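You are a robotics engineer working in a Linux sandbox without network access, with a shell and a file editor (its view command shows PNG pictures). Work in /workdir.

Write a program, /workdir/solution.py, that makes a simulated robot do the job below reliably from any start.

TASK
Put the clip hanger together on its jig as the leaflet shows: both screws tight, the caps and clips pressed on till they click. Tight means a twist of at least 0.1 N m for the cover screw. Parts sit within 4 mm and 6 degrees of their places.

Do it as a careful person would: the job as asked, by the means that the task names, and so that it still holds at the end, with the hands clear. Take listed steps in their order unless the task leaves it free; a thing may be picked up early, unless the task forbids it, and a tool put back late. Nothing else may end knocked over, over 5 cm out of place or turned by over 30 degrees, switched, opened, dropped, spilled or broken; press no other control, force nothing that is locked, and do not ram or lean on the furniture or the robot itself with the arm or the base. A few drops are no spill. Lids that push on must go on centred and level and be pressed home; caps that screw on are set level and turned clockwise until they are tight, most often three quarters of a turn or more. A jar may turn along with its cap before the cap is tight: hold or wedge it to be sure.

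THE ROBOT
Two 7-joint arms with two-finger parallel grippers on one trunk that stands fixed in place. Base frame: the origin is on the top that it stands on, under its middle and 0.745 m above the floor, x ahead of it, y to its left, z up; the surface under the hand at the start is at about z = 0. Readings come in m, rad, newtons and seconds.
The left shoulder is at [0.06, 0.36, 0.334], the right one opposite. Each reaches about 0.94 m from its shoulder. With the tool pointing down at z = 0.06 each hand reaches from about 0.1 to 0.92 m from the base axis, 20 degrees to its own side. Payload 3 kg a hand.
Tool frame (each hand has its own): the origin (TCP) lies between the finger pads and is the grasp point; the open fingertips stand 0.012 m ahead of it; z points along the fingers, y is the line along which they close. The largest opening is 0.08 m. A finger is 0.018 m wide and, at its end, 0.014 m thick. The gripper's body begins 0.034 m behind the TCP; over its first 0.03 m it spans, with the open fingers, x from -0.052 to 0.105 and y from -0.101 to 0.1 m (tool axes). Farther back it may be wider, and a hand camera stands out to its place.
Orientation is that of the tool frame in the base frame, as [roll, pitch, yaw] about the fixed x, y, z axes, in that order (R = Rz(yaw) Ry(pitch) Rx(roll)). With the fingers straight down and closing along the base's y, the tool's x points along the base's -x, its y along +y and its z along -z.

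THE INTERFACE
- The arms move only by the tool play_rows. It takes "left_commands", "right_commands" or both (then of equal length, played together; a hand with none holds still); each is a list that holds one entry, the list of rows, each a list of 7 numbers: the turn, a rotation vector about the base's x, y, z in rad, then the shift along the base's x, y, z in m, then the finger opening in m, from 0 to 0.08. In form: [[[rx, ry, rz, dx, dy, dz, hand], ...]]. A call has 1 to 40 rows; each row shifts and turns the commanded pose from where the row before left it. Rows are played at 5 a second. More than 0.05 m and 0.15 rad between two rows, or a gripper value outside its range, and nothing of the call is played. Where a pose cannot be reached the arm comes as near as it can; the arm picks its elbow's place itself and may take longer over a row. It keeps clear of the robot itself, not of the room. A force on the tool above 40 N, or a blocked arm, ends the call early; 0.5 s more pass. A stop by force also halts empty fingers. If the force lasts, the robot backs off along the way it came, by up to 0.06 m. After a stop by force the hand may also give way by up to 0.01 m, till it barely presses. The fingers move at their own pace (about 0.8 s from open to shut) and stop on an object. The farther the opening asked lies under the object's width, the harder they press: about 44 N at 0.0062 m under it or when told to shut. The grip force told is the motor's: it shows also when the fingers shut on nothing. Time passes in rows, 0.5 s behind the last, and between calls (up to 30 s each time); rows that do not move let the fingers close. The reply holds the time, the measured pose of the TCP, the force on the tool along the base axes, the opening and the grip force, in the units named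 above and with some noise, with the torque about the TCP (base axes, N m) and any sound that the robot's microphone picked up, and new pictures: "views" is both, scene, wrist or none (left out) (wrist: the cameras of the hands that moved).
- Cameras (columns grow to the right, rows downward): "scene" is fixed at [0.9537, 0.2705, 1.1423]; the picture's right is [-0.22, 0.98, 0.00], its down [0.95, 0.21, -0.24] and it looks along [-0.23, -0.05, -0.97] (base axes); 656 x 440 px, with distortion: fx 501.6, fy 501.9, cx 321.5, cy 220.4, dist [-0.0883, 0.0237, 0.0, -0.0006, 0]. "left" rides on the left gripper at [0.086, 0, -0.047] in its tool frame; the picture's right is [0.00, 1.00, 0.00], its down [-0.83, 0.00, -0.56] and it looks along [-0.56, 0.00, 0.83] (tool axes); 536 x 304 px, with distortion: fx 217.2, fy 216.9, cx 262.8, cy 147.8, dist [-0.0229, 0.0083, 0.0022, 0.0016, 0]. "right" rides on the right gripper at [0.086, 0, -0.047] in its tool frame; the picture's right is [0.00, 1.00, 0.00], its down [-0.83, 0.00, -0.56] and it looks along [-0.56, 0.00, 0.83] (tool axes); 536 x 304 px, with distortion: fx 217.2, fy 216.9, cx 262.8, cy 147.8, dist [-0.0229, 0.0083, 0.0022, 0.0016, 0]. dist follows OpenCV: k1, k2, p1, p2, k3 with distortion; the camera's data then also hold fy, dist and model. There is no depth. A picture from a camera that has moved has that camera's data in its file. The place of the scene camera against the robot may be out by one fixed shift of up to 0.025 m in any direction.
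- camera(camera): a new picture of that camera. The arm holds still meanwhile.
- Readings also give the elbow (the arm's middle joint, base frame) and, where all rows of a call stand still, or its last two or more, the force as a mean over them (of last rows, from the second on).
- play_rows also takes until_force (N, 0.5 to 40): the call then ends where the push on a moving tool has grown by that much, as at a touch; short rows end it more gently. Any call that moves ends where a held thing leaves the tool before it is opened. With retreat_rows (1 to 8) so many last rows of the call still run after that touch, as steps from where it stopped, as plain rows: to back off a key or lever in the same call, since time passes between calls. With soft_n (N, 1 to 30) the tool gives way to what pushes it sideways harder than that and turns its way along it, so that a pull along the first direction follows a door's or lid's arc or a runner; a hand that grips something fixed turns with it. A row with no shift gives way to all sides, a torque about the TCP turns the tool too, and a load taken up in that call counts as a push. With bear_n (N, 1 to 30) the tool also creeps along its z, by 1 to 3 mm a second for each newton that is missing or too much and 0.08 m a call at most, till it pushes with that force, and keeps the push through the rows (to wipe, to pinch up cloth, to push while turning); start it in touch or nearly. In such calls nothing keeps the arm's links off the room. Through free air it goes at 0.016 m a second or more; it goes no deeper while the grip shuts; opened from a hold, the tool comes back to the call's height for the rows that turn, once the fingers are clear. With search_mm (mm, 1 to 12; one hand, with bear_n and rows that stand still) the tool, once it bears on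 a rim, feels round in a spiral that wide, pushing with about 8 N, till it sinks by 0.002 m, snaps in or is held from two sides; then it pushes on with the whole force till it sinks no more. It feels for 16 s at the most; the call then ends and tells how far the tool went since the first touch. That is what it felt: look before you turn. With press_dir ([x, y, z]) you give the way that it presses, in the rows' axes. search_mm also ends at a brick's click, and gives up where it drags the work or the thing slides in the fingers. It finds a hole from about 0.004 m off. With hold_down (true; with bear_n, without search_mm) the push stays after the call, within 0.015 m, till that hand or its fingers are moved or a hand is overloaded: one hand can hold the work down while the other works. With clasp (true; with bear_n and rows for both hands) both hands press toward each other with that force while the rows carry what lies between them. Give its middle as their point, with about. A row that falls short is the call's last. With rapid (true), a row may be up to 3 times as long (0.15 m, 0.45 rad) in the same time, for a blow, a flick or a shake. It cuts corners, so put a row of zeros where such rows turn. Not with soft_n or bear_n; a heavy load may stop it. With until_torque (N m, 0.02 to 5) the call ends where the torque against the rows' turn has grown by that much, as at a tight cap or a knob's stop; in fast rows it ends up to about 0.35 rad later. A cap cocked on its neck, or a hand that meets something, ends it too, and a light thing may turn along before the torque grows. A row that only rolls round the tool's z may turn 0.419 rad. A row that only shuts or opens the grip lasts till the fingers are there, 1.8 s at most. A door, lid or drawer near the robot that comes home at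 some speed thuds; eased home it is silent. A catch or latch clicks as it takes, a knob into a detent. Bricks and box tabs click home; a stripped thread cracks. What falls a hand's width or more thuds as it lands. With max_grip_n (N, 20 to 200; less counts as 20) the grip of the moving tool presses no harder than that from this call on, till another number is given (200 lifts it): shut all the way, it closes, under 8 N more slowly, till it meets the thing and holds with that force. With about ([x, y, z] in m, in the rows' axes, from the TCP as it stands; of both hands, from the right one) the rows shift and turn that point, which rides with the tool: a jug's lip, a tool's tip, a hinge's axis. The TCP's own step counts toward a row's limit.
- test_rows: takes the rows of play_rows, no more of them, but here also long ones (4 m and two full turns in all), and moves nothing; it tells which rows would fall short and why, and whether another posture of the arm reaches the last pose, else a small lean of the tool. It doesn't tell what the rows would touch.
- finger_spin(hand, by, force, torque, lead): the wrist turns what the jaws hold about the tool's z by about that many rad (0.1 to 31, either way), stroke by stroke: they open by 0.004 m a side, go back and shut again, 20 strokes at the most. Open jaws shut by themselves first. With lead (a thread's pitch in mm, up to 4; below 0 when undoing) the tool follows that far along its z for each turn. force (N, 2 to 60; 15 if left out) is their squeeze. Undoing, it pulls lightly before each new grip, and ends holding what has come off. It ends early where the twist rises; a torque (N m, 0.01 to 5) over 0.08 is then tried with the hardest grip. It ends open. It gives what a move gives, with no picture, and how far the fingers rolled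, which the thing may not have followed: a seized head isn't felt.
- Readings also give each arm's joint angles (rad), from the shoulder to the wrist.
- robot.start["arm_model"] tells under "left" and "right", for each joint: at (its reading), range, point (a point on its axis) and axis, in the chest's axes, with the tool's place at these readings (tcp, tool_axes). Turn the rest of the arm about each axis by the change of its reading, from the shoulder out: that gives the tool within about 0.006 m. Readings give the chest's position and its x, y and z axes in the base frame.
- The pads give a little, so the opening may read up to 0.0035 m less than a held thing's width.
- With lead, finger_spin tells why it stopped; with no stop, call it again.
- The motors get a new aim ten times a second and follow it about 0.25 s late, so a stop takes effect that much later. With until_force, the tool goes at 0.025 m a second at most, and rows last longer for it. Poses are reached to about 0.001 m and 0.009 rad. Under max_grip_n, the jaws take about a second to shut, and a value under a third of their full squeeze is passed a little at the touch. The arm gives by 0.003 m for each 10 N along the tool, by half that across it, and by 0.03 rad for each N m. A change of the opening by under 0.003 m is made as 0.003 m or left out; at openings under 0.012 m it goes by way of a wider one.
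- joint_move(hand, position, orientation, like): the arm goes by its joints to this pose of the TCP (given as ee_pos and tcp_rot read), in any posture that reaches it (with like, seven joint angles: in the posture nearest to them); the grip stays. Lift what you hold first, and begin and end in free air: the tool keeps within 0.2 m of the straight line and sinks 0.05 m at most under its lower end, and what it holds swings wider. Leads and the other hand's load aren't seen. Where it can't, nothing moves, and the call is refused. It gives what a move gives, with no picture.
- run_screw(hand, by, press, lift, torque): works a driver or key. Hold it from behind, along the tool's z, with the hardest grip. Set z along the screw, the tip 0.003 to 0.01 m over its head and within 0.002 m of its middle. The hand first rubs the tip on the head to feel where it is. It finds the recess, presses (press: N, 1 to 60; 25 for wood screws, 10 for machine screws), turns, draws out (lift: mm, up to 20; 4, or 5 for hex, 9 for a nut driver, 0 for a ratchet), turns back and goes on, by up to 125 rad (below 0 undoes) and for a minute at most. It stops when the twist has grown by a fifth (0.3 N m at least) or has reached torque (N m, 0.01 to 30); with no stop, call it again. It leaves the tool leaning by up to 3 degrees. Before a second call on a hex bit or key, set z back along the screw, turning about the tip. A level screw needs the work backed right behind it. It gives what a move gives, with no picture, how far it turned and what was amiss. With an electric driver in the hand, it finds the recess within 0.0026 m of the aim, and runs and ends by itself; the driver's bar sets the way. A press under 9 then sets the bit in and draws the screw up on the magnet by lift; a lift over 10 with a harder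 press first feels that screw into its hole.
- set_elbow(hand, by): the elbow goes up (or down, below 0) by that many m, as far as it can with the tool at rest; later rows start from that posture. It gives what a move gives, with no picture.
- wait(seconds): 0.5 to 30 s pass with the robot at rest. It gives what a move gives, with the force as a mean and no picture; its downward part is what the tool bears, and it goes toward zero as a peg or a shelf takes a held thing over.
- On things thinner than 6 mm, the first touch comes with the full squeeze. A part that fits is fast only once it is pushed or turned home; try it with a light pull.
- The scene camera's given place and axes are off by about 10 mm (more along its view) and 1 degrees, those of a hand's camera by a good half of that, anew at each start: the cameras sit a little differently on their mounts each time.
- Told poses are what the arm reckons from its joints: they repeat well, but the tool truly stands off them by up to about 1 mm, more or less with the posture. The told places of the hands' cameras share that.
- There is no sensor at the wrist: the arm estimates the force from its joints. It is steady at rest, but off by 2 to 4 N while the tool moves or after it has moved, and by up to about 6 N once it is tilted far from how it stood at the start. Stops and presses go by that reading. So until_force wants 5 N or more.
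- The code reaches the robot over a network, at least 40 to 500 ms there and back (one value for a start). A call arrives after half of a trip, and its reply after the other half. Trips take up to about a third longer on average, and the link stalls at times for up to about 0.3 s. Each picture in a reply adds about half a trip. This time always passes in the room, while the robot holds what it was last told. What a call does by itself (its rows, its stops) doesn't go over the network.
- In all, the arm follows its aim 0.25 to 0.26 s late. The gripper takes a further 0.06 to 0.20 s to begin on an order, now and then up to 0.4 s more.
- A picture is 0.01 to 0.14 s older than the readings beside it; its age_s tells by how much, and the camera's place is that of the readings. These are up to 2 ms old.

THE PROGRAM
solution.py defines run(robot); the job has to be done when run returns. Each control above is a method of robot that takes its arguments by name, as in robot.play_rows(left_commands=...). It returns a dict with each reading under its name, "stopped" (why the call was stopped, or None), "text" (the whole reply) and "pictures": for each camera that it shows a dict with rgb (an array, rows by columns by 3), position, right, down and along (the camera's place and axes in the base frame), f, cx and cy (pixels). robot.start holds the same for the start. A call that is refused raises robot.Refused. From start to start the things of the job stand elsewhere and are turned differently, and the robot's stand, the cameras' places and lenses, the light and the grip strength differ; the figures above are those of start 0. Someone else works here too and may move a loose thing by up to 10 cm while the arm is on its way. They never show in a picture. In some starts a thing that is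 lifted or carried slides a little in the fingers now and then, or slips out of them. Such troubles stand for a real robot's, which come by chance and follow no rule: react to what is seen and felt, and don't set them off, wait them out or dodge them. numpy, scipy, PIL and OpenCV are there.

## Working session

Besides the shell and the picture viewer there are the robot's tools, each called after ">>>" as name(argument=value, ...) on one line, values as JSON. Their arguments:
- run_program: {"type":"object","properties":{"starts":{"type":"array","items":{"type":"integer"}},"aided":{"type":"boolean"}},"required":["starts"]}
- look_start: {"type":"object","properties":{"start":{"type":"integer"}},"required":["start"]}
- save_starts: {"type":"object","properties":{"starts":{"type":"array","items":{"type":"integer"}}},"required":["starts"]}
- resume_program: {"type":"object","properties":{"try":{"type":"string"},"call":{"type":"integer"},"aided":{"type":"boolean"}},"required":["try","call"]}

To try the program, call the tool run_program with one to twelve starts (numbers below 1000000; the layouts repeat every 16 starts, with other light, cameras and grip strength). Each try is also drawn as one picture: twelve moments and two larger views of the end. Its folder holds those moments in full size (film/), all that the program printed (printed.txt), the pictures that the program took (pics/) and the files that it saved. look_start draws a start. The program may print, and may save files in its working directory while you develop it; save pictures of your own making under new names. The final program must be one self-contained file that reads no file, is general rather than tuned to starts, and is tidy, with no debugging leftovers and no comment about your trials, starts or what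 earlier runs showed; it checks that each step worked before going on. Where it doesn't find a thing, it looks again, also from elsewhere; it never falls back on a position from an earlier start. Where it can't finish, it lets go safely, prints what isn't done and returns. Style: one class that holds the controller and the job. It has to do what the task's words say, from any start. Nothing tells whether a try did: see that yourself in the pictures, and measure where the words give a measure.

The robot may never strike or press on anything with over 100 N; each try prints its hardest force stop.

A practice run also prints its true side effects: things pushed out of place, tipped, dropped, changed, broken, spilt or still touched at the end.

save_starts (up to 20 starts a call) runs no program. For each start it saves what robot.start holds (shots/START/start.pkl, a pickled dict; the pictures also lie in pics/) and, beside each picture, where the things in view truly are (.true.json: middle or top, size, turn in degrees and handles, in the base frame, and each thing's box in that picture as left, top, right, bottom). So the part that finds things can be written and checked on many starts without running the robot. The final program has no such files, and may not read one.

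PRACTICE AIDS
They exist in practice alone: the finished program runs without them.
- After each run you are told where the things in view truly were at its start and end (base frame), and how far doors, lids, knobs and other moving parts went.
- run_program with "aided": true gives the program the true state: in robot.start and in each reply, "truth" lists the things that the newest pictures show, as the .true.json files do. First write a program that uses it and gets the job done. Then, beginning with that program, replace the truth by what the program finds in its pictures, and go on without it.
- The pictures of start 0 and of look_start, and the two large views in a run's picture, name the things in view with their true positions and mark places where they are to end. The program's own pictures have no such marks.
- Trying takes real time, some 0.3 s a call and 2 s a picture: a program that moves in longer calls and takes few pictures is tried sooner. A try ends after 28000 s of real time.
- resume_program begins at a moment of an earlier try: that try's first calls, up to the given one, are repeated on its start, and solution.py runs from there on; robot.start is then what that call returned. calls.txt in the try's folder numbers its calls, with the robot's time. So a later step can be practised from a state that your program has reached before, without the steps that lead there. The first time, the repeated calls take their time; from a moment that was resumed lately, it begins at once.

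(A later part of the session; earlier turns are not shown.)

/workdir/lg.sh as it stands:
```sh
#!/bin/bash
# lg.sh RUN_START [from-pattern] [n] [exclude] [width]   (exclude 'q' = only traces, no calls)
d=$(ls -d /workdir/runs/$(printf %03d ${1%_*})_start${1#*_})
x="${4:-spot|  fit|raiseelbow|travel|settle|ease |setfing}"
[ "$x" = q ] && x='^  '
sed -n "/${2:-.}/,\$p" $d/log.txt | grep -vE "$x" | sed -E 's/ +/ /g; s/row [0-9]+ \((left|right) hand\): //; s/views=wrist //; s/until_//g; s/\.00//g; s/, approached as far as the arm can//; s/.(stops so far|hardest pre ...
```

>>> run_program(starts=[253,254,255,256,257,258,259,260,261,278,263,264], aided=true)

```text
start 253: the program ran to its end; ended at 1712 s after 808 calls; force stops 0; side effects: none; picture: runs/055_start253/film.png
truly, at the start (base frame, m): pinned yoke middle [0.834, -0.1, 0.012], turned -81.0 degrees; brass hook middle [0.679, -0.353, 0.005], turned 138.0 degrees; left hanger arm middle [0.628, -0.083, 0.017], turned 139.0 degrees; right hanger arm middle [0.818, 0.314, 0.017], turned 92.0 degrees; yoke cover middle [0.585, -0.165, 0.021], turned -180.0 degrees; cranked trouser bar middle [0.531, 0.521, 0.008], turned 176.0 degrees; cover screw middle [0.858, -0.227, 0.004], turned 48.0 degrees; cover screw middle [0.823, 0.146, 0.004], turned 113.0 degrees; domed cap middle [0.467, 0.07, 0.008], turned -127.0 degrees; trouser clip middle [0.763, 0.575, 0.007], turned 49.0 degrees; domed cap middle [0.45, 0.162, 0.008], turned -21.0 degrees; trouser clip middle [0.672, 0.672, 0.007], turned 24.0 degrees; fittings board middle [0.667, -0.205, 0.009], turned 90.0 degrees; leaflet middle [0.305, 0.227, 0.133], turned 93.0 degrees; stubby screwdriver middle [0.566, 0.637, 0.052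], turned -89.0 degrees; screwdriver stand middle [0.566, 0.64, 0.019], turned 95.0 degrees
truly, at the end (base frame, m): pinned yoke middle [0.665, 0.17, 0.024], turned -90.0 degrees; brass hook middle [0.62, 0.17, 0.023], turned 90.0 degrees; left hanger arm middle [0.693, 0.074, 0.033], turned 90.0 degrees; right hanger arm middle [0.693, 0.267, 0.033], turned 90.0 degrees; yoke cover middle [0.664, 0.17, 0.032], turned 90.0 degrees; cranked trouser bar middle [0.736, 0.171, 0.038], turned 90.0 degrees; cover screw middle [0.665, 0.146, 0.031], turned 26.0 degrees; cover screw middle [0.665, 0.194, 0.031], turned 78.0 degrees; domed cap middle [0.724, 0.004, 0.05], turned 172.0 degrees; trouser clip middle [0.762, 0.086, 0.039], turned 90.0 degrees; domed cap middle [0.724, 0.336, 0.05], turned 158.0 degrees; trouser clip middle [0.762, 0.256, 0.039], turned 90.0 degrees; stubby screwdriver middle [0.566, 0.637, 0.052], turned -89.0 degrees; screwdriver stand middle [0.566, 0.64, 0.019], turned 95.0 degrees
The clip hanger is put together.
['clip2 805/1704'] 808 calls 2402s real

start 254: the program ran to its end; ended at 1597 s after 742 calls; force stops 0; side effects: none; picture: runs/055_start254/film.png
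truly, at the start (base frame, m): pinned yoke middle [0.488, -0.074, 0.012], turned -53.0 degrees; brass hook middle [0.543, -0.318, 0.011], turned 77.0 degrees; left hanger arm middle [0.681, -0.075, 0.017], turned 158.0 degrees; right hanger arm middle [0.749, 0.389, 0.017], turned 7.0 degrees; yoke cover middle [0.517, -0.21, 0.021], turned -174.0 degrees; cranked trouser bar middle [0.623, 0.517, 0.008], turned 178.0 degrees; cover screw middle [0.843, -0.164, 0.004], turned -53.0 degrees; cover screw middle [0.803, 0.089, 0.004], turned -24.0 degrees; domed cap middle [0.485, 0.134, 0.008], turned -78.0 degrees; trouser clip middle [0.508, 0.407, 0.007], turned -151.0 degrees; domed cap middle [0.746, 0.576, 0.008], turned -50.0 degrees; trouser clip middle [0.625, 0.649, 0.007], turned 55.0 degrees; leaflet middle [0.311, 0.253, 0.133], turned 84.0 degrees; fittings board middle [0.604, -0.24, 0.009], turned 96.0 degrees; stubby screwdriver middle [0.435, 0.601, 0.052], turned -104.0 degrees; screwdriver stand middle [0.436, 0.603, 0.019], turned 80.0 degrees
truly, at the end (base frame, m): pinned yoke middle [0.665, 0.17, 0.024], turned 90.0 degrees; brass hook middle [0.621, 0.171, 0.023], turned 89.0 degrees; left hanger arm middle [0.694, 0.074, 0.033], turned 90.0 degrees; right hanger arm middle [0.694, 0.267, 0.033], turned 90.0 degrees; yoke cover middle [0.666, 0.17, 0.032], turned 90.0 degrees; cranked trouser bar middle [0.738, 0.17, 0.038], turned 90.0 degrees; cover screw middle [0.665, 0.146, 0.031], turned -168.0 degrees; cover screw middle [0.665, 0.194, 0.031], turned 46.0 degrees; domed cap middle [0.725, 0.336, 0.05], turned -108.0 degrees; trouser clip middle [0.764, 0.255, 0.039], turned 90.0 degrees; domed cap middle [0.725, 0.004, 0.05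], turned -86.0 degrees; trouser clip middle [0.764, 0.085, 0.039], turned 90.0 degrees; stubby screwdriver middle [0.435, 0.601, 0.052], turned -104.0 degrees; screwdriver stand middle [0.436, 0.603, 0.019], turned 80.0 degrees; fittings board middle [0.603, -0.242, 0.009], turned 96.0 degrees
The clip hanger is put together.
['clip2 740/1589'] 742 calls 2299s real

start 255: the program ran to its end; ended at 1844 s after 805 calls; force stops 0; side effects: none; picture: runs/055_start255/film.png
truly, at the start (base frame, m): pinned yoke middle [0.532, -0.346, 0.012], turned 161.0 degrees; brass hook middle [0.775, -0.348, 0.005], turned -114.0 degrees; left hanger arm middle [0.809, -0.021, 0.017], turned 53.0 degrees; right hanger arm middle [0.804, 0.324, 0.017], turned -41.0 degrees; yoke cover middle [0.585, -0.165, 0.021], turned 180.0 degrees; cranked trouser bar middle [0.65, 0.519, 0.008], turned 180.0 degrees; cover screw middle [0.522, -0.09, 0.004], turned -59.0 degrees; cover screw middle [0.535, -0.05, 0.004], turned 121.0 degrees; domed cap middle [0.495, -0.017, 0.008], turned -160.0 degrees; trouser clip middle [0.764, 0.623, 0.007], turned 45.0 degrees; domed cap middle [0.831, 0.444, 0.008], turned -32.0 degrees; trouser clip middle [0.511, 0.335, 0.007], turned -178.0 degrees; fittings board middle [0.667, -0.205, 0.009], turned 90.0 degrees; leaflet middle [0.313, 0.072, 0.133], turned 87.0 degrees
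truly, at the end (base frame, m): pinned yoke middle [0.665, 0.169, 0.024], turned 90.0 degrees; brass hook middle [0.62, 0.169, 0.023], turned 90.0 degrees; left hanger arm middle [0.693, 0.073, 0.033], turned 90.0 degrees; right hanger arm middle [0.694, 0.266, 0.033], turned 90.0 degrees; yoke cover middle [0.665, 0.169, 0.032], turned 90.0 degrees; cranked trouser bar middle [0.737, 0.168, 0.038], turned 90.0 degrees; cover screw middle [0.665, 0.145, 0.031], turned 41.0 degrees; cover screw middle [0.665, 0.193, 0.031], turned 152.0 degrees; domed cap middle [0.726, 0.335, 0.052], turned 173.0 degrees; trouser clip middle [0.763, 0.083, 0.037], turned 90.0 degrees; domed cap middle [0.725, 0.003, 0.052], turned -8.0 degrees; trouser clip middle [0.763, 0.253, 0.036], turned 90.0 degrees; stubby screwdriver middle [0.582, 0.66, 0.052], turned -123.0 degrees; screwdriver stand middle [0.583, 0.662, 0.019], turned 62.0 degrees
The clip hanger is put together.
['clip2 803/1836'] 805 calls 2506s real

start 256: the program ran to its end; ended at 1728 s after 762 calls; force stops 0; side effects: none; picture: runs/055_start256/film.png
truly, at the start (base frame, m): pinned yoke middle [0.85, -0.16, 0.012], turned 89.0 degrees; brass hook middle [0.473, -0.292, 0.005], turned 87.0 degrees; left hanger arm middle [0.822, 0.209, 0.017], turned 59.0 degrees; right hanger arm middle [0.734, 0.422, 0.017], turned 21.0 degrees; yoke cover middle [0.585, -0.165, 0.021], turned 180.0 degrees; cranked trouser bar middle [0.671, 0.536, 0.008], turned 180.0 degrees; cover screw middle [0.725, -0.074, 0.004], turned -48.0 degrees; cover screw middle [0.707, -0.266, 0.012], turned 18.0 degrees; domed cap middle [0.462, -0.112, 0.008], turned -164.0 degrees; trouser clip middle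 [0.631, 0.637, 0.007], turned 163.0 degrees; domed cap middle [0.505, 0.187, 0.008], turned -133.0 degrees; trouser clip middle [0.475, 0.336, 0.007], turned -39.0 degrees; fittings board middle [0.667, -0.205, 0.009], turned 90.0 degrees; stubby screwdriver middle [0.501, 0.636, 0.052], turned -77.0 degrees; screwdriver stand middle [0.5, 0.638, 0.019], turned 106.0 degrees; leaflet middle [0.307, 0.21, 0.133], turned 95.0 degrees
truly, at the end (base frame, m): pinned yoke middle [0.665, 0.17, 0.024], turned 90.0 degrees; brass hook middle [0.62, 0.17, 0.023], turned 90.0 degrees; left hanger arm middle [0.693, 0.073, 0.033], turned 90.0 degrees; right hanger arm middle [0.694, 0.266, 0.033], turned 90.0 degrees; yoke cover middle [0.665, 0.169, 0.032], turned 90.0 degrees; cranked trouser bar middle [0.737, 0.169, 0.038], turned 90.0 degrees; cover screw middle [0.665, 0.146, 0.032], turned 73.0 degrees; cover screw middle [0.665, 0.194, 0.031], turned 28.0 degrees; domed cap middle [0.725, 0.004, 0.05], turned -133.0 degrees; trouser clip middle [0.762, 0.084, 0.039], turned 89.0 degrees; domed cap middle [0.726, 0.335, 0.05], turned -133.0 degrees; trouser clip middle [0.763, 0.254, 0.039], turned 89.0 degrees; stubby screwdriver middle [0.501, 0.636, 0.052], turned -78.0 degrees; screwdriver stand middle [0.5, 0.638, 0.019], turned 106.0 degrees
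The clip hanger is put together.
['clip2 760/1719'] 762 calls 2304s real

start 257: the program ran to its end; ended at 1645 s after 792 calls; force stops 0; side effects: none; picture: runs/055_start257/film.png
truly, at the start (base frame, m): pinned yoke middle [0.848, -0.22, 0.012], turned 90.0 degrees; brass hook middle [0.602, -0.273, 0.011], turned -152.0 degrees; left hanger arm middle [0.672, -0.077, 0.017], turned 157.0 degrees; right hanger arm middle [0.71, 0.419, 0.017], turned 24.0 degrees; yoke cover middle [0.576, -0.158, 0.021], turned -177.0 degrees; cranked trouser bar middle [0.655, 0.533, 0.008], turned 179.0 degrees; cover screw middle [0.803, -0.189, 0.012], turned -21.0 degrees; cover screw middle [0.774, -0.292, 0.004], turned -16.0 degrees; domed cap middle [0.493, 0.114, 0.008], turned -21.0 degrees; trouser clip middle [0.783, 0.666, 0.007], turned -168.0 degrees; domed cap middle [0.707, 0.608, 0.008], turned -143.0 degrees; trouser clip middle [0.484, 0.391, 0.007], turned -167.0 degrees; stubby screwdriver middle [0.548, 0.625, 0.052], turned -105.0 degrees; screwdriver stand middle [0.549, 0.628, 0.019], turned 78.0 degrees; fittings board middle [0.661, -0.194, 0.009], turned 93.0 degrees; leaflet middle [0.291, 0.108, 0.133], turned 89.0 degrees
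truly, at the end (base frame, m): pinned yoke middle [0.665, 0.17, 0.024], turned 90.0 degrees; brass hook middle [0.62, 0.17, 0.023], turned 90.0 degrees; left hanger arm middle [0.694, 0.074, 0.033], turned 90.0 degrees; right hanger arm middle [0.693, 0.266, 0.033], turned 90.0 degrees; yoke cover middle [0.665, 0.17, 0.032], turned 90.0 degrees; cranked trouser bar middle [0.737, 0.169, 0.038], turned 90.0 degrees; cover screw middle [0.665, 0.146, 0.031], turned 62.0 degrees; cover screw middle [0.665, 0.194, 0.031], turned 150.0 degrees; domed cap middle [0.725, 0.336, 0.05], turned -20.0 degrees; trouser clip middle [0.763, 0.084, 0.039], turned 90.0 degrees; domed cap middle [0.725, 0.004, 0.05], turned -176.0 degrees; trouser clip middle [0.762, 0.254, 0.039], turned 90.0 degrees; stubby screwdriver middle [0.548, 0.625, 0.052], turned -106.0 degrees; screwdriver stand middle [0.549, 0.628, 0.019], turned 78.0 degrees
The clip hanger is put together.
['clip2 790/1638'] 792 calls 2295s real

start 258: the program ran to its end; ended at 1862 s after 876 calls; force stops 0; side effects: none; picture: runs/055_start258/film.png
truly, at the start (base frame, m): pinned yoke middle [0.74, -0.165, 0.02], turned -180.0 degrees; brass hook middle [0.784, -0.252, 0.017], turned 97.0 degrees; left hanger arm middle [0.736, -0.052, 0.017], turned -18.0 degrees; right hanger arm middle [0.711, 0.421, 0.017], turned -7.0 degrees; yoke cover middle [0.585, -0.165, 0.021], turned -180.0 degrees; cranked trouser bar middle [0.601, 0.532, 0.008], turned 177.0 degrees; cover screw middle [0.44, -0.131, 0.004], turned -8.0 degrees; cover screw middle [0.821, -0.154, 0.004], turned 8.0 degrees; domed cap middle [0.516, -0.005, 0.008], turned -47.0 degrees; trouser clip middle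 [0.761, 0.613, 0.007], turned 175.0 degrees; domed cap middle [0.702, 0.602, 0.008], turned -30.0 degrees; trouser clip middle [0.697, 0.68, 0.007], turned 177.0 degrees; stubby screwdriver middle [0.563, 0.639, 0.052], turned -93.0 degrees; screwdriver stand middle [0.563, 0.641, 0.019], turned 91.0 degrees; fittings board middle [0.668, -0.205, 0.009], turned 90.0 degrees; leaflet middle [0.326, 0.165, 0.133], turned 94.0 degrees
truly, at the end (base frame, m): pinned yoke middle [0.665, 0.17, 0.024], turned -90.0 degrees; brass hook middle [0.62, 0.17, 0.023], turned 90.0 degrees; left hanger arm middle [0.693, 0.073, 0.033], turned 90.0 degrees; right hanger arm middle [0.694, 0.266, 0.033], turned 90.0 degrees; yoke cover middle [0.665, 0.17, 0.032], turned 90.0 degrees; cranked trouser bar middle [0.737, 0.169, 0.038], turned 90.0 degrees; cover screw middle [0.665, 0.194, 0.031], turned 23.0 degrees; cover screw middle [0.665, 0.146, 0.031], turned -85.0 degrees; domed cap middle [0.726, 0.335, 0.05], turned 162.0 degrees; trouser clip middle [0.763, 0.254, 0.039], turned 89.0 degrees; domed cap middle [0.724, 0.004, 0.05], turned -92.0 degrees; trouser clip middle [0.762, 0.084, 0.039], turned 90.0 degrees; stubby screwdriver middle [0.563, 0.639, 0.052], turned -93.0 degrees; screwdriver stand middle [0.563, 0.641, 0.019], turned 91.0 degrees
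The clip hanger is put together.
['clip2 874/1854'] 876 calls 2523s real

start 259: the program ran to its end; ended at 1850 s after 846 calls; force stops 0; side effects: none; picture: runs/055_start259/film.png
truly, at the start (base frame, m): pinned yoke middle [0.712, -0.198, 0.02], turned 167.0 degrees; brass hook middle [0.576, -0.331, 0.009], turned 143.0 degrees; left hanger arm middle [0.676, -0.074, 0.017], turned 157.0 degrees; right hanger arm middle [0.83, 0.252, 0.017], turned -73.0 degrees; yoke cover middle [0.561, -0.164, 0.021], turned 167.0 degrees; cranked trouser bar middle [0.8, 0.561, 0.008], turned 95.0 degrees; cover screw middle [0.827, -0.008, 0.004], turned -30.0 degrees; cover screw middle [0.771, -0.353, 0.004], turned 156.0 degrees; domed cap middle [0.828, -0.087, 0.008], turned -28.0 degrees; trouser clip middle [0.565, 0.453, 0.007], turned -178.0 degrees; domed cap middle [0.524, 0.508, 0.008], turned -52.0 degrees; trouser clip middle [0.59, 0.6, 0.007], turned 4.0 degrees; fittings board middle [0.633, -0.221, 0.009], turned 77.0 degrees; leaflet middle [0.368, 0.149, 0.133], turned 106.0 degrees; stubby screwdriver middle [0.417, 0.589, 0.052], turned -104.0 degrees; screwdriver stand middle [0.418, 0.591, 0.019], turned 79.0 degrees
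truly, at the end (base frame, m): pinned yoke middle [0.665, 0.17, 0.024], turned 90.0 degrees; brass hook middle [0.62, 0.169, 0.023], turned 90.0 degrees; left hanger arm middle [0.693, 0.073, 0.033], turned 90.0 degrees; right hanger arm middle [0.694, 0.266, 0.033], turned 90.0 degrees; yoke cover middle [0.665, 0.169, 0.032], turned 90.0 degrees; cranked trouser bar middle [0.737, 0.169, 0.038], turned 90.0 degrees; cover screw middle [0.665, 0.146, 0.031], turned 74.0 degrees; cover screw middle [0.665, 0.194, 0.031], turned 48.0 degrees; domed cap middle [0.724, 0.003, 0.05], turned -32.0 degrees; trouser clip middle [0.763, 0.254, 0.039], turned 90.0 degrees; domed cap middle [0.726, 0.335, 0.05], turned -55.0 degrees; trouser clip middle [0.762, 0.083, 0.039], turned 90.0 degrees; stubby screwdriver middle [0.417, 0.589, 0.052], turned -104.0 degrees; screwdriver stand middle [0.418, 0.591, 0.019], turned 79.0 degrees
The clip hanger is put together.
['clip2 844/1842'] 846 calls 2600s real

start 260: the program ran to its end; ended at 1696 s after 814 calls; force stops 0; side effects: none; picture: runs/055_start260/film.png
truly, at the start (base frame, m): pinned yoke middle [0.788, -0.081, 0.012], turned 18.0 degrees; brass hook middle [0.603, -0.342, 0.005], turned -151.0 degrees; left hanger arm middle [0.824, 0.091, 0.017], turned -94.0 degrees; right hanger arm middle [0.723, 0.436, 0.017], turned 14.0 degrees; yoke cover middle [0.585, -0.165, 0.021], turned -180.0 degrees; cranked trouser bar middle [0.65, 0.52, 0.008], turned 180.0 degrees; cover screw middle [0.582, -0.06, 0.004], turned -54.0 degrees; cover screw middle [0.684, -0.159, 0.012], turned -58.0 degrees; domed cap middle [0.687, -0.065, 0.008], turned -89.0 degrees; trouser clip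 middle [0.359, 0.377, 0.007], turned -28.0 degrees; domed cap middle [0.596, 0.418, 0.008], turned 148.0 degrees; trouser clip middle [0.719, 0.703, 0.007], turned 59.0 degrees; fittings board middle [0.667, -0.205, 0.009], turned 90.0 degrees; stubby screwdriver middle [0.667, 0.601, 0.052], turned -65.0 degrees; screwdriver stand middle [0.667, 0.603, 0.019], turned 119.0 degrees
truly, at the end (base frame, m): pinned yoke middle [0.665, 0.17, 0.024], turned 90.0 degrees; brass hook middle [0.621, 0.169, 0.023], turned 91.0 degrees; left hanger arm middle [0.694, 0.074, 0.033], turned 90.0 degrees; right hanger arm middle [0.693, 0.267, 0.033], turned 90.0 degrees; yoke cover middle [0.665, 0.17, 0.033], turned 90.0 degrees; cranked trouser bar middle [0.737, 0.17, 0.038], turned 90.0 degrees; cover screw middle [0.665, 0.194, 0.032], turned 43.0 degrees; cover screw middle [0.665, 0.146, 0.032], turned 45.0 degrees; domed cap middle [0.726, 0.004, 0.05], turned -89.0 degrees; trouser clip middle [0.763, 0.086, 0.039], turned 92.0 degrees; domed cap middle [0.724, 0.336, 0.05], turned 151.0 degrees; trouser clip middle [0.762, 0.255, 0.039], turned 90.0 degrees; stubby screwdriver middle [0.667, 0.601, 0.052], turned -65.0 degrees; screwdriver stand middle [0.667, 0.603, 0.019], turned 119.0 degrees
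The clip hanger is put together.
['clip2 811/1687'] 814 calls 2394s real

start 261: the program ran to its end; ended at 1974 s after 865 calls; force stops 0; side effects: none; picture: runs/055_start261/film.png
truly, at the start (base frame, m): pinned yoke middle [0.703, -0.14, 0.02], turned -178.0 degrees; brass hook middle [0.744, -0.346, 0.005], turned 142.0 degrees; left hanger arm middle [0.797, 0.039, 0.017], turned 70.0 degrees; right hanger arm middle [0.735, 0.406, 0.017], turned 14.0 degrees; yoke cover middle [0.548, -0.145, 0.021], turned -178.0 degrees; cranked trouser bar middle [0.65, 0.52, 0.008], turned 180.0 degrees; cover screw middle [0.835, -0.176, 0.004], turned -62.0 degrees; cover screw middle [0.744, -0.258, 0.004], turned -106.0 degrees; domed cap middle [0.414, -0.038, 0.008], turned -111.0 degrees; trouser clip middle [0.748, 0.63, 0.007], turned -72.0 degrees; domed cap middle [0.467, 0.296, 0.008], turned -38.0 degrees; trouser clip middle [0.59, 0.629, 0.007], turned -63.0 degrees; fittings board middle [0.632, -0.183, 0.009], turned 92.0 degrees; leaflet middle [0.31, 0.223, 0.133], turned 90.0 degrees; stubby screwdriver middle [0.451, 0.591, 0.052], turned -85.0 degrees; screwdriver stand middle [0.452, 0.593, 0.019], turned 98.0 degrees
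truly, at the end (base frame, m): pinned yoke middle [0.665, 0.17, 0.024], turned -90.0 degrees; brass hook middle [0.62, 0.171, 0.023], turned 90.0 degrees; left hanger arm middle [0.693, 0.074, 0.033], turned 90.0 degrees; right hanger arm middle [0.694, 0.267, 0.033], turned 90.0 degrees; yoke cover middle [0.665, 0.17, 0.032], turned 90.0 degrees; cranked trouser bar middle [0.736, 0.17, 0.038], turned 90.0 degrees; cover screw middle [0.665, 0.146, 0.031], turned 53.0 degrees; cover screw middle [0.665, 0.194, 0.031], turned -163.0 degrees; domed cap middle [0.724, 0.004, 0.05], turned -172.0 degrees; trouser clip middle [0.762, 0.085, 0.039], turned 90.0 degrees; domed cap middle [0.725, 0.336, 0.05], turned 148.0 degrees; trouser clip middle [0.762, 0.255, 0.039], turned 89.0 degrees; stubby screwdriver middle [0.452, 0.591, 0.052], turned -86.0 degrees; screwdriver stand middle [0.452, 0.593, 0.019], turned 98.0 degrees
The clip hanger is put together.
['clip2 863/1966'] 865 calls 2651s real

start 278: the program ran to its end; ended at 2195 s after 1046 calls; force stops 1, the hardest at 40 N; side effects: none; picture: runs/055_start278/film.png
truly, at the start (base frame, m): pinned yoke middle [0.67, -0.174, 0.02], turned 177.0 degrees; brass hook middle [0.415, -0.261, 0.01], turned 121.0 degrees; left hanger arm middle [0.73, -0.077, 0.017], turned 177.0 degrees; right hanger arm middle [0.697, 0.425, 0.017], turned 18.0 degrees; yoke cover middle [0.516, -0.165, 0.021], turned 177.0 degrees; cranked trouser bar middle [0.559, 0.531, 0.008], turned -179.0 degrees; cover screw middle [0.672, -0.365, 0.004], turned -49.0 degrees; cover screw middle [0.747, -0.219, 0.008], turned 15.0 degrees; domed cap middle [0.519, 0.094, 0.008], turned -150.0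 degrees; trouser clip middle [0.698, 0.673, 0.007], turned -139.0 degrees; domed cap middle [0.555, 0.403, 0.008], turned 79.0 degrees; trouser clip middle [0.706, 0.592, 0.007], turned 80.0 degrees; leaflet middle [0.389, 0.185, 0.133], turned 90.0 degrees; stubby screwdriver middle [0.498, 0.632, 0.052], turned -96.0 degrees; fittings board middle [0.596, -0.21, 0.009], turned 87.0 degrees; screwdriver stand middle [0.498, 0.634, 0.019], turned 88.0 degrees
truly, at the end (base frame, m): brass hook middle [0.62, 0.17, 0.023], turned 90.0 degrees; left hanger arm middle [0.693, 0.074, 0.033], turned 90.0 degrees; right hanger arm middle [0.693, 0.266, 0.033], turned 90.0 degrees; yoke cover middle [0.665, 0.17, 0.033], turned -90.0 degrees; cranked trouser bar middle [0.559, 0.531, 0.008], turned -179.0 degrees; cover screw middle [0.714, 0.531, 0.016], turned 44.0 degrees; domed cap middle [0.519, 0.094, 0.008], turned -150.0 degrees; trouser clip middle [0.698, 0.673, 0.007], turned -139.0 degrees; domed cap middle [0.555, 0.403, 0.008], turned 79.0 degrees; trouser clip middle [0.706, 0.592, 0.007], turned 80.0 degrees; stubby screwdriver middle [0.498, 0.632, 0.052], turned -96.0 degrees; screwdriver stand middle [0.498, 0.634, 0.019], turned 88.0 degrees; fittings board middle [0.595, -0.21, 0.009], turned 86.0 degrees
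Stopped: the screw could not be taken. Not done: left screw, tightening of the screws, bar, right cap, left cap, right clip, left clip.
['screw1 519/1124'] 1046 calls 2541s real

start 263: the program ran to its end; ended at 1839 s after 818 calls; force stops 0; side effects: none; picture: runs/055_start263/film.png
truly, at the start (base frame, m): pinned yoke middle [0.707, -0.36, 0.012], turned -149.0 degrees; brass hook middle [0.438, -0.097, 0.005], turned -159.0 degrees; left hanger arm middle [0.676, -0.073, 0.017], turned 158.0 degrees; right hanger arm middle [0.72, 0.417, 0.017], turned 27.0 degrees; yoke cover middle [0.574, -0.145, 0.021], turned 177.0 degrees; cranked trouser bar middle [0.655, 0.53, 0.008], turned -179.0 degrees; cover screw middle [0.839, -0.152, 0.004], turned 103.0 degrees; cover screw middle [0.843, 0.003, 0.004], turned -34.0 degrees; domed cap middle [0.526, 0.014, 0.008], turned 72.0 degrees; trouser clip middle [0.731, 0.628, 0.007], turned 31.0 degrees; domed cap middle [0.826, 0.202, 0.008], turned -17.0 degrees; trouser clip middle [0.567, 0.424, 0.007], turned -46.0 degrees; stubby screwdriver middle [0.618, 0.616, 0.052], turned -129.0 degrees; fittings board middle [0.654, -0.189, 0.009], turned 87.0 degrees; screwdriver stand middle [0.62, 0.618, 0.019], turned 54.0 degrees; leaflet middle [0.307, 0.201, 0.133], turned 92.0 degrees
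truly, at the end (base frame, m): pinned yoke middle [0.665, 0.17, 0.024], turned -90.0 degrees; brass hook middle [0.621, 0.17, 0.023], turned 90.0 degrees; left hanger arm middle [0.693, 0.073, 0.033], turned 90.0 degrees; right hanger arm middle [0.694, 0.266, 0.033], turned 90.0 degrees; yoke cover middle [0.665, 0.17, 0.033], turned 90.0 degrees; cranked trouser bar middle [0.737, 0.169, 0.038], turned 90.0 degrees; cover screw middle [0.665, 0.194, 0.031], turned 24.0 degrees; cover screw middle [0.665, 0.146, 0.032], turned 56.0 degrees; domed cap middle [0.725, 0.336, 0.05], turned 72.0 degrees; trouser clip middle [0.762, 0.084, 0.039], turned 90.0 degrees; domed cap middle [0.724, 0.003, 0.05], turned -48.0 degrees; trouser clip middle [0.762, 0.254, 0.039], turned 90.0 degrees; stubby screwdriver middle [0.618, 0.616, 0.052], turned -130.0 degrees; screwdriver stand middle [0.62, 0.618, 0.019], turned 54.0 degrees
The clip hanger is put together.
['clip2 816/1831'] 818 calls 2531s real

start 264: the program ran to its end; ended at 1961 s after 819 calls; force stops 0; side effects: none; picture: runs/055_start264/film.png
truly, at the start (base frame, m): pinned yoke middle [0.797, -0.156, 0.02], turned -101.0 degrees; brass hook middle [0.482, -0.006, 0.005], turned -177.0 degrees; left hanger arm middle [0.802, 0.04, 0.017], turned 62.0 degrees; right hanger arm middle [0.701, 0.416, 0.017], turned 27.0 degrees; yoke cover middle [0.585, -0.165, 0.021], turned 180.0 degrees; cranked trouser bar middle [0.65, 0.519, 0.008], turned 180.0 degrees; cover screw middle [0.734, -0.303, 0.004], turned 90.0 degrees; cover screw middle [0.555, -0.077, 0.004], turned 15.0 degrees; domed cap middle [0.627, -0.328, 0.008], turned 13.0 degrees; trouser clip middle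 [0.683, 0.6, 0.007], turned 132.0 degrees; domed cap middle [0.437, 0.387, 0.008], turned -28.0 degrees; trouser clip middle [0.559, 0.69, 0.007], turned 47.0 degrees; fittings board middle [0.667, -0.205, 0.009], turned 90.0 degrees; leaflet middle [0.298, 0.218, 0.133], turned 87.0 degrees; stubby screwdriver middle [0.479, 0.603, 0.052], turned -91.0 degrees; screwdriver stand middle [0.479, 0.605, 0.019], turned 92.0 degrees
truly, at the end (base frame, m): pinned yoke middle [0.665, 0.17, 0.024], turned -90.0 degrees; brass hook middle [0.621, 0.17, 0.023], turned 90.0 degrees; left hanger arm middle [0.693, 0.074, 0.033], turned 90.0 degrees; right hanger arm middle [0.694, 0.266, 0.033], turned 90.0 degrees; yoke cover middle [0.665, 0.17, 0.032], turned 90.0 degrees; cranked trouser bar middle [0.737, 0.17, 0.038], turned 90.0 degrees; cover screw middle [0.665, 0.146, 0.031], turned 66.0 degrees; cover screw middle [0.665, 0.194, 0.031], turned 123.0 degrees; domed cap middle [0.726, 0.336, 0.05], turned -165.0 degrees; trouser clip middle [0.762, 0.085, 0.039], turned 90.0 degrees; domed cap middle [0.724, 0.004, 0.05], turned 123.0 degrees; trouser clip middle [0.763, 0.255, 0.039], turned 89.0 degrees; stubby screwdriver middle [0.479, 0.603, 0.052], turned -92.0 degrees; screwdriver stand middle [0.479, 0.605, 0.019], turned 92.0 degrees
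The clip hanger is put together.
['clip2 817/1953'] 819 calls 2598s real
```

```bash
cd /workdir; W=600 python3 an.py 55 | sed 's/ MEET@[0-9]*//g'
```

```text
253 808 |yoke@128 f |hook@173 f |right@211 f |lefta@252 |cover@288 |s1@320 f |s2@406 f |tight@506 |bar@551 SLIP@564 |cap11@595 f snap23. |cap22@662 f snap26. |clip11@719 v2 snap16. |clip22@760 snap23.
254 742 |yoke@130 |hook@166 f |right@205 |lefta@234 |cover@270 v2 ~2 ~2 |s1@298 f v5 ~-0 |s2@387 nopick@405 f |tight@503 |bar@554 |cap11@596 snap21. |cap22@630 v4 ~-0 snap20. |clip11@663 snap17. |clip22@707 snap10.
255 805 |yoke@121 SLIP@133 f |hook@188 f |right@245 SLIP@258 |lefta@290 f |cover@340 |s1@374 f v6 ~-0 |s2@465 f v3 ~0 |tight@556 |bar@602 |cap11@641 snap17. |cap22@673 unseen@675 again snap25. |clip11@713 v2 snap23. |clip22@764 v2 snap20.
256 762 |yoke@135 f |hook@180 f |right@218 |lefta@245 |cover@272 v2 |s1@303 f |s2@407 f |tight@508 |bar@558 |cap11@597 v4 ~-0 snap14. |cap22@624 snap19. |clip11@664 f v2 snap14. |clip22@716 f snap10.
257 792 |yoke@126 f |hook@170 f |right@231 v12 ~0 |lefta@261 |cover@296 |s1@323 f |s2@426 f |tight@527 |bar@604 |cap11@644 snap22. |cap22@678 snap27. |clip11@710 snap12. |clip22@749 snap14.
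258 876 |yoke@124 f |hook@169 f v11 ~0 |right@208 |lefta@236 f |cover@297 SLIP@307 SLIP@325 |s1@359 nopick@377 f |s2@476 f |tight@578 |bar@627 v-2 |cap11@667 v5 ~-0 snap21. |cap22@713 snap30. |clip11@755 v2 snap18. |clip22@800 SLIP@815 v2 ~2 snap24.
259 846 |yoke@130 f |hook@181 f |right@220 |lefta@249 f |cover@307 f |s1@363 f |s2@467 f f |tight@585 |bar@636 |cap11@663 v5 ~-0 snap20. |cap22@696 f snap26. |clip11@755 snap18. |clip22@806 snap19.
260 814 |yoke@131 f |hook@176 f |right@228 v19 ~0 |lefta@258 f |cover@302 |s1@330 f |s2@430 f |tight@530 |bar@576 f SLIP@609 v-2 |cap11@637 v5 ~-0 snap26. |cap22@671 v5 ~-0 snap18. |clip11@706 snap23. |clip22@753 f v8 ~1 snap25.
261 865 |yoke@122 f |hook@168 f |right@206 |lefta@234 f |cover@279 |s1@309 f f |s2@428 f |tight@526 |bar@572 |cap11@613 f v5 ~-0 snap19. |cap22@681 f v4 ~-0 snap28. |clip11@744 f snap19. |clip22@816 snap20.
263 818 |yoke@126 f |hook@166 f |right@226 SLIP@241 v19 ~0 |lefta@272 |cover@307 SLIP@324 f |s1@384 f |s2@491 f |tight@589 |bar@639 v19 ~1 |cap11@679 v3 ~-0 snap11. |cap22@710 v4 ~-0 snap16. |clip11@741 v2 snap17. |clip22@776 snap14.
264 819 |yoke@129 f |hook@173 f |right@230 v19 ~1 |lefta@258 f |cover@304 |s1@334 f |s2@438 f |tight@531 |bar@574 |cap11@614 f snap14. |cap22@672 f snap13. |clip11@733 snap10. |clip22@770 snap22.
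278 1046 |yoke@127 f |hook@177 |right@201 |lefta@228 |cover@262 |s1@293 f f f unseen@375 again nopick@400 unseen@413 again f |s2@519 unseen@527 survey again unseen@653 survey again unseen@703 survey again unseen@756 survey again nopick@823 unseen@840 survey again nopick@916 unseen@929 survey again unseen@994 survey again
```

```bash
cd /workdir && ./lg.sh 55_255 "STEP cap1" 200 "spot|  fit|raiseelbow|travel|settle|ease |setfing|seek|measure|inspect|aim|pick|take|park" 150 | sed -n 1,48p
```

```text
STEP cap1
 #654 1584s insert l (726.9 334.8 71.8 y0.3 t0.4) w15.2 F [ 1. 1. -2.] q0.0/519 
 #658 1592s lower l f=7 (726.8 334.8 60.4 y-0.3 t0.3) w15.2 F [-1. 0. 1.] q0.0/513 TOUCH 
lower left (726.1 335.0 60.7 y-0.1 t0.0) 4 -> -0.30 
insert left (725.4 335.0 44.0 y-30.0 t0.0) 5 -> True 
 #660 1595s press l (726.3 334.6 60.1 y-0.3 t0.4) w15.2 F [-1. -0. 2.] q0.0/514 
 #661 1596s press l (726.5 334.6 60.0 y-0.3 t0.4) w15.2 F [-2. 0. 4.] q0.0/514 
 #662 1597s press l (726.6 334.6 60.0 y-0.3 t0.4) w15.2 F [-3. 0. 6.] q0.0/514 
 #663 1598s press l (726.6 334.7 59.9 y-0.3 t0.5) w15.2 F [-1. 0. 8.] q0.0/514 
 #664 1599s press l (726.7 335.0 60.2 y-0.3 t0.5) w15.2 F [-2. 0. 9.] q0.0/514 
 #665 1601s press l (726.8 335.0 60.1 y-0.3 t0.5) w15.2 F [-4. 0. 13.] q0.0/512 
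 #666 1602s press l (726.8 335.0 60.1 y-0.3 t0.7) w15.2 F [-3. 0. 14.] q0.0/513 
 #667 1603s press l (726.9 335.0 60.0 y-0.3 t0.7) w15.2 F [-4. 0. 16.] q0.0/513 
 #668 1604s press l (726.8 334.8 59.0 y-0.2 t0.7) w15.2 F [-5. 0. 17.] q0.0/513 {'heard': 'snap'}
 #669 1606s press l (726.3 334.9 59.2 y-0.2 t0.5) w15.2 F [ 1. 0. -0.] q0.0/514 
 #671 1609s letgo l (726.3 335.1 89.2 y-0.2 t0.3) w21.1 F [-0. 0. -1.] q0.0/528 
 #673 1612s review l (718.6 252.0 140.4 y-0.1 t20.3) w80.0 F [ 0. -1. -1.] q0.1/493 
check left cap(726.2 335.8 42.0 y-30.0 t0.0) (725.4 335.0 42.0 y-30.0 t0.0) -> True cap[ 0.4 1. -0. -0. 0. 0. ]
snap_on left cap(726.2 335.8 42.0 y-30.0 t0.0) (725.4 335.0 44.0 y-30.0 t0.0) -> True 
STATE cap1 673
STEP cap2
 #677 1621s findagain l (793.5 438.3 201.9 y6.0 t10.0) w80.0 F [ 1. -1. -1.] q-0.0/469 
find_again left cap(802.6 533.9 0.0 y0.0 t0.0) -> None 
 #689 1649s insert l (723.0 4.4 71.4 y-29.7 t0.4) w14.9 F [ 1. -1. -0.] q0.1/442 
 #693 1658s lower l f=7 (723.3 3.6 58.6 y-30.4 t0.3) w14.9 F [ 2. -2. 4.] q0.1/433 
lower left (722.6 4.4 59.4 y-30.0 t0.0) 4 -> -0.80 
insert left (724.0 2.8 44.0 y-30.0 t0.0) 5 -> True 
 #694 1659s press l (723.7 3.5 58.5 y-30.4 t0.3) w14.9 F [ 1. -1. 8.] q0.1/433 
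 #695 1660s press l (723.7 3.5 58.5 y-30.4 t0.3) w14.9 F [-1. -0. 10.] q0.1/433 
 #696 1662s press l (723.8 3.4 58.5 y-30.4 t0.3) w14.9 F [-2. 0. 12.] q0.1/433 
 #697 1663s press l (723.9 3.1 58.7 y-30.4 t0.2) w14.9 F [ 0. 0. 13.] q0.1/432 
 #698 1664s press l (723.9 3.2 58.6 y-30.4 t0.4) w14.9 F [-0. -1. 14.] q0.1/432 
 #699 1665s press l (723.9 3.3 58.6 y-30.4 t0.4) w14.9 F [-1. -0. 16.] q0.1/433 
 #700 1666s press l (723.9 3.3 58.5 y-30.4 t0.5) w14.9 F [-0. -0. 18.] q0.1/434 
 #701 1668s press l (724.0 3.2 58.2 y-30.4 t0.5) w14.9 F [-1. 0. 20.] q0.1/434 
 #702 1669s press l (724.0 3.4 58.3 y-30.4 t0.6) w14.9 F [-0. -1. 20.] q0.1/434 
 #703 1670s press l (723.8 3.6 57.8 y-30.4 t0.6) w14.9 F [ 0. -1. 22.] q0.1/434 
 #704 1671s press l (723.7 3.8 57.3 y-30.4 t0.6) w14.9 F [ 0. -1. 23.] q0.1/434 
 #705 1672s press l (723.7 3.6 56.1 y-30.4 t0.6) w14.9 F [-0. -1. 24.] q0.1/434 
 #706 1674s press l (723.6 3.5 55.7 y-30.4 t0.7) w14.9 F [-0. -1. 25.] q0.1/434 
 #707 1675s press l (723.8 3.5 55.2 y-30.4 t0.7) w14.9 F [-1. -1. 25.] q0.1/433 
 #708 1676s press l (723.7 3.6 54.7 y-30.4 t0.6) w14.9 F [ 1. -2. 25.] q0.1/433 {'heard': 'snap'}
 #709 1678s press l (723.7 3.6 54.7 y-30.4 t0.2) w14.9 F [-1. -1. 6.] q0.1/430 
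 #711 1682s letgo l (723.0 3.8 81.3 y-30.4 t0.4) w20.8 F [ 0. 0. -2.] q0.1/446 
 #713 1686s review l (717.6 86.5 140.6 y0.1 t19.9) w80.0 F [-0. -0. -1.] q0.1/439 
check left cap(725.8 3.2 42.0 y-30.0 t0.0) (724.0 2.8 42.0 y-30.0 t0.0) -> True cap[ 1.4 1.3 -0. 0. 0. -0. ]
snap_on left cap(725.8 3.2 42.0 y-30.0 t0.0) (724.0 2.8 44.0 y-30.0 t0.0) -> True 
STATE cap2 713
```

```bash
cd /workdir && cat tru.py | head -20; python3 tru.py 55_255 620 805 bar cap clip | cut -c1-200 | awk 'NR%2==0' | head -30; python3 tru.py 55_253 590 810 bar | cut -c1-100 | awk 'NR%4==0'; ./lg.sh 55_255 "STEP bar" 100 "spot|  fit|raiseelbow|travel|settle|ease |setfing|seek|measure|inspect|aim|pick|take|park" 150 | sed -n 1,12p
```

```text
# tru.py RUN_START from to kind... : true places over the views
exec(open('dv.py').read())
last=None
for f in sorted(glob.glob(rundir(sys.argv[1])+'/view_*.pkl')):
    d=pickle.load(open(f,'rb'))
    if not int(sys.argv[2])<=d['call']<=int(sys.argv[3]): continue
    s=' | '.join('%s %s y%s t%s'%(k,p.round().astype(int),t['yaw'],t['tilt']) for k,T,p,t in true_things(d['truth']) if k in sys.argv[4:])
    if s!=last and s: print(d['call'],f.split('_')[-1][:-4],s)
    last=s
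631 aimat bar [738 170  63] y90.0 t0 | cap [495 -17   8] y-160.0 t0 | clip [764 623   7] y45.0 t0 | cap [831 444   8] y-32.0 t0 | clip [511 335   7] y-178.0 t0
653 aimat bar [738 169  38] y90.0 t6 | cap [725 335  81] y169.0 t0 | clip [764 623   7] y45.0 t0 | cap [831 444   8] y-32.0 t0 | clip [511 335   7] y-178.0 t0
673 review bar [737 169  38] y90.0 t1 | cap [725 336  50] y168.0 t0 | clip [764 623   7] y45.0 t0 | cap [831 444   8] y-32.0 t0 | clip [511 335   7] y-178.0 t0
688 aimat bar [737 169  38] y90.0 t1 | cap [725 336  50] y168.0 t0 | clip [764 623   7] y45.0 t0 | cap [724   5  83] y-13.0 t0 | clip [511 335   7] y-178.0 t0
713 review bar [737 169  38] y90.0 t1 | cap [725 336  50] y168.0 t0 | clip [764 623   7] y45.0 t0 | cap [724   4  52] y-8.0 t0 | clip [511 335   7] y-178.0 t0
738 aimat bar [737 169  38] y90.0 t1 | cap [725 336  50] y168.0 t0 | clip [764 623   7] y45.0 t0 | cap [724   4  52] y-8.0 t0 | clip [763 254  55] y91.0 t0
774 aimat bar [737 169  38] y90.0 t1 | cap [725 335  50] y168.0 t0 | clip [759  83  73] y89.0 t3 | cap [724   3  52] y-7.0 t0 | clip [762 254  39] y90.0 t1
803 review bar [737 168  38] y90.0 t7 | cap [726 335  52] y173.0 t5 | clip [763  83  37] y90.0 t7 | cap [725   3  52] y-8.0 t6 | clip [763 253  36] y90.0 t7
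STEP bar
 #630 1535s insert l (753.0 169.1 68.9 y89.7 t0.1) w13.0 F [ 1. 1. -1.] q-0.3/472 
 #634 1546s lower l f=7 (753.2 168.3 43.1 y89.6 t0.2) w13.0 F [0. 1. 0.] q-0.3/457 TOUCH 
lower left (752.9 168.6 43.7 y89.6 t0.4) 4 -> -0.64 
insert left (725.1 169.1 30.0 y89.7 t0.0) 19 -> True 
 #637 1550s letgo l (752.7 168.8 72.9 y89.6 t0.3) w19.2 F [ 1. -0. -2.] q-0.3/475 
 #641 1557s review l (723.8 169.9 129.0 y-0.1 t19.8) w79.4 F [ 1. -0. -0.] q0.0/465 
check left bar(724.4 169.9 30.0 y90.0 t0.0) (725.1 169.1 30.0 y89.7 t0.0) -> True bar[ 0.8 0.7 0. 0. -0. 0.2]
STATE bar 641
STEP cap1
 #654 1584s insert l (726.9 334.8 71.8 y0.3 t0.4) w15.2 F [ 1. 1. -2.] q0.0/519 
 #658 1592s lower l f=7 (726.8 334.8 60.4 y-0.3 t0.3) w15.2 F [-1. 0. 1.] q0.0/513 TOUCH 
```

```bash
cd /workdir && ./lg.sh 55_255 "STEP clip1" 300 "spot|  fit|raiseelbow|travel|settle|ease |setfing|seek|measure|inspect|aim|pick|take|park|review|letgo|^lower|^insert" 150 | sed -E 's/ q[-0-9.\/]+//; s/ [0-9]+s / /; s/ y-?[0-9.]+ t/ t/' | cut -c1-90 | sed -n 1,60p;  python3 tru.py 55_255 760 805 bar cap | cut -c1-130
```

```text
STEP clip1
 #737 insert l (763.7 251.3 63.5 t0.1) w62.9 F [ 0. 0. -1.] 
 #741 lower l f=7 (763.4 251.2 49.1 t0.2) w62.9 F [-0. 1. -0.] TOUCH 
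 #743 press l (763.0 251.2 49.0 t0.2) w62.9 F [0. 1. 1.] 
 #744 press l (763.2 251.1 48.9 t0.2) w62.9 F [-1. 1. 3.] 
 #745 press l (763.4 251.1 48.8 t0.2) w62.9 F [-0. 1. 6.] 
 #746 press l (763.4 251.0 48.8 t0.2) w62.9 F [-1. 1. 8.] 
 #747 press l (763.5 251.0 48.7 t0.2) w62.9 F [-2. 2. 9.] 
 #748 press l (763.4 251.2 48.7 t0.1) w62.9 F [-0. 0. 10.] 
 #749 press l (763.5 251.1 48.6 t0.1) w62.9 F [-1. 1. 12.] 
 #750 press l (763.7 251.2 48.5 t0.1) w62.9 F [-1. 0. 14.] 
 #751 press l (763.6 251.3 48.5 t0.2) w62.9 F [ 0. 1. 15.] 
 #752 press l (763.3 251.4 48.2 t0.3) w62.9 F [ 1. 0. 18.] 
 #753 press l (763.1 251.0 47.9 t0.4) w62.9 F [ 0. 1. 19.] 
 #754 press l (763.1 251.0 47.8 t0.4) w62.9 F [ 0. 0. 19.] 
 #755 press l (762.8 251.1 47.8 t0.5) w62.9 F [ 2. 0. 20.] 
 #756 press l (762.7 251.2 47.7 t0.5) w62.9 F [ 2. 0. 22.] 
 #757 press l (762.9 251.4 46.8 t0.3) w62.9 F [ 5. 2. 23.] {'heard': 'snap'}
 #758 press l (762.7 251.4 47.0 t0.1) w62.9 F [-1. 1. 2.] 
check left clip(752.3 254.1 30.0 t0.0) (751.9 254.7 30.0 y90.0 t0.0) -> True clip[-0.6 -0.
snap_on left clip(752.3 254.1 30.0 t0.0) (751.9 254.7 32.0 y90.0 t0.0) -> True 
STATE clip1 764
STEP clip2
 #775 insert l (759.8 80.2 65.4 t0.0) w62.6 F [ 0. -0. -1.] 
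 #779 lower l f=7 (762.1 81.3 51.1 t0.1) w62.6 F [-0. 2. 0.] TOUCH 
 #781 press l (762.0 81.2 51.0 t0.2) w62.6 F [-1. 3. 1.] 
 #782 press l (761.7 81.2 51.0 t0.3) w62.6 F [1. 2. 2.] 
 #783 press l (761.8 81.2 50.9 t0.3) w62.6 F [1. 2. 4.] 
 #784 press l (762.1 81.2 50.7 t0.3) w62.6 F [-1. 3. 7.] 
 #785 press l (762.1 81.2 50.7 t0.2) w62.6 F [0. 3. 8.] 
 #786 press l (762.1 81.2 50.6 t0.2) w62.6 F [ 0. 3. 10.] 
 #787 press l (761.9 81.2 50.6 t0.3) w62.6 F [ 2. 3. 11.] 
 #788 press l (761.9 81.1 50.6 t0.4) w62.6 F [ 1. 3. 12.] 
 #789 press l (762.1 81.2 50.5 t0.4) w62.6 F [ 0. 4. 14.] 
 #790 press l (762.0 81.2 50.5 t0.4) w62.6 F [ 2. 4. 15.] 
 #791 press l (762.0 81.2 50.4 t0.4) w62.6 F [ 1. 4. 18.] 
 #792 press l (761.9 81.2 50.4 t0.5) w62.6 F [ 2. 4. 19.] 
 #793 press l (761.7 81.2 50.4 t0.8) w62.6 F [ 6. 2. 20.] 
 #794 press l (761.7 81.1 50.2 t0.6) w62.6 F [ 5. 4. 21.] 
 #795 press l (761.6 80.9 49.8 t0.8) w62.6 F [ 5. 2. 22.] 
 #796 press l (762.1 81.4 47.6 t0.5) w62.6 F [10. 3. 20.] {'heard': 'snap, pop'}
 #797 press l (762.3 81.5 47.6 t0.2) w62.6 F [ 2. 1. -1.] 
check left clip(749.6 82.7 30.0 t0.0) (750.8 83.6 30.0 y89.8 t0.0) -> True clip[-0.9 1.2 -
snap_on left clip(749.6 82.7 30.0 t0.0) (750.8 83.6 32.0 y89.8 t0.0) -> True 
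STATE clip2 803
END prep 121/277 yoke 188/440 hook 245/556 rightarm 290/645 leftarm 340/754 cover 374/813 
764 review bar [737 169  38] y90.0 t1 | cap [725 335  50] y168.0 t0 | cap [724   3  52] y-7.0 t0
803 review bar [737 168  38] y90.0 t7 | cap [726 335  52] y173.0 t5 | cap [725   3  52] y-8.0 t6
```

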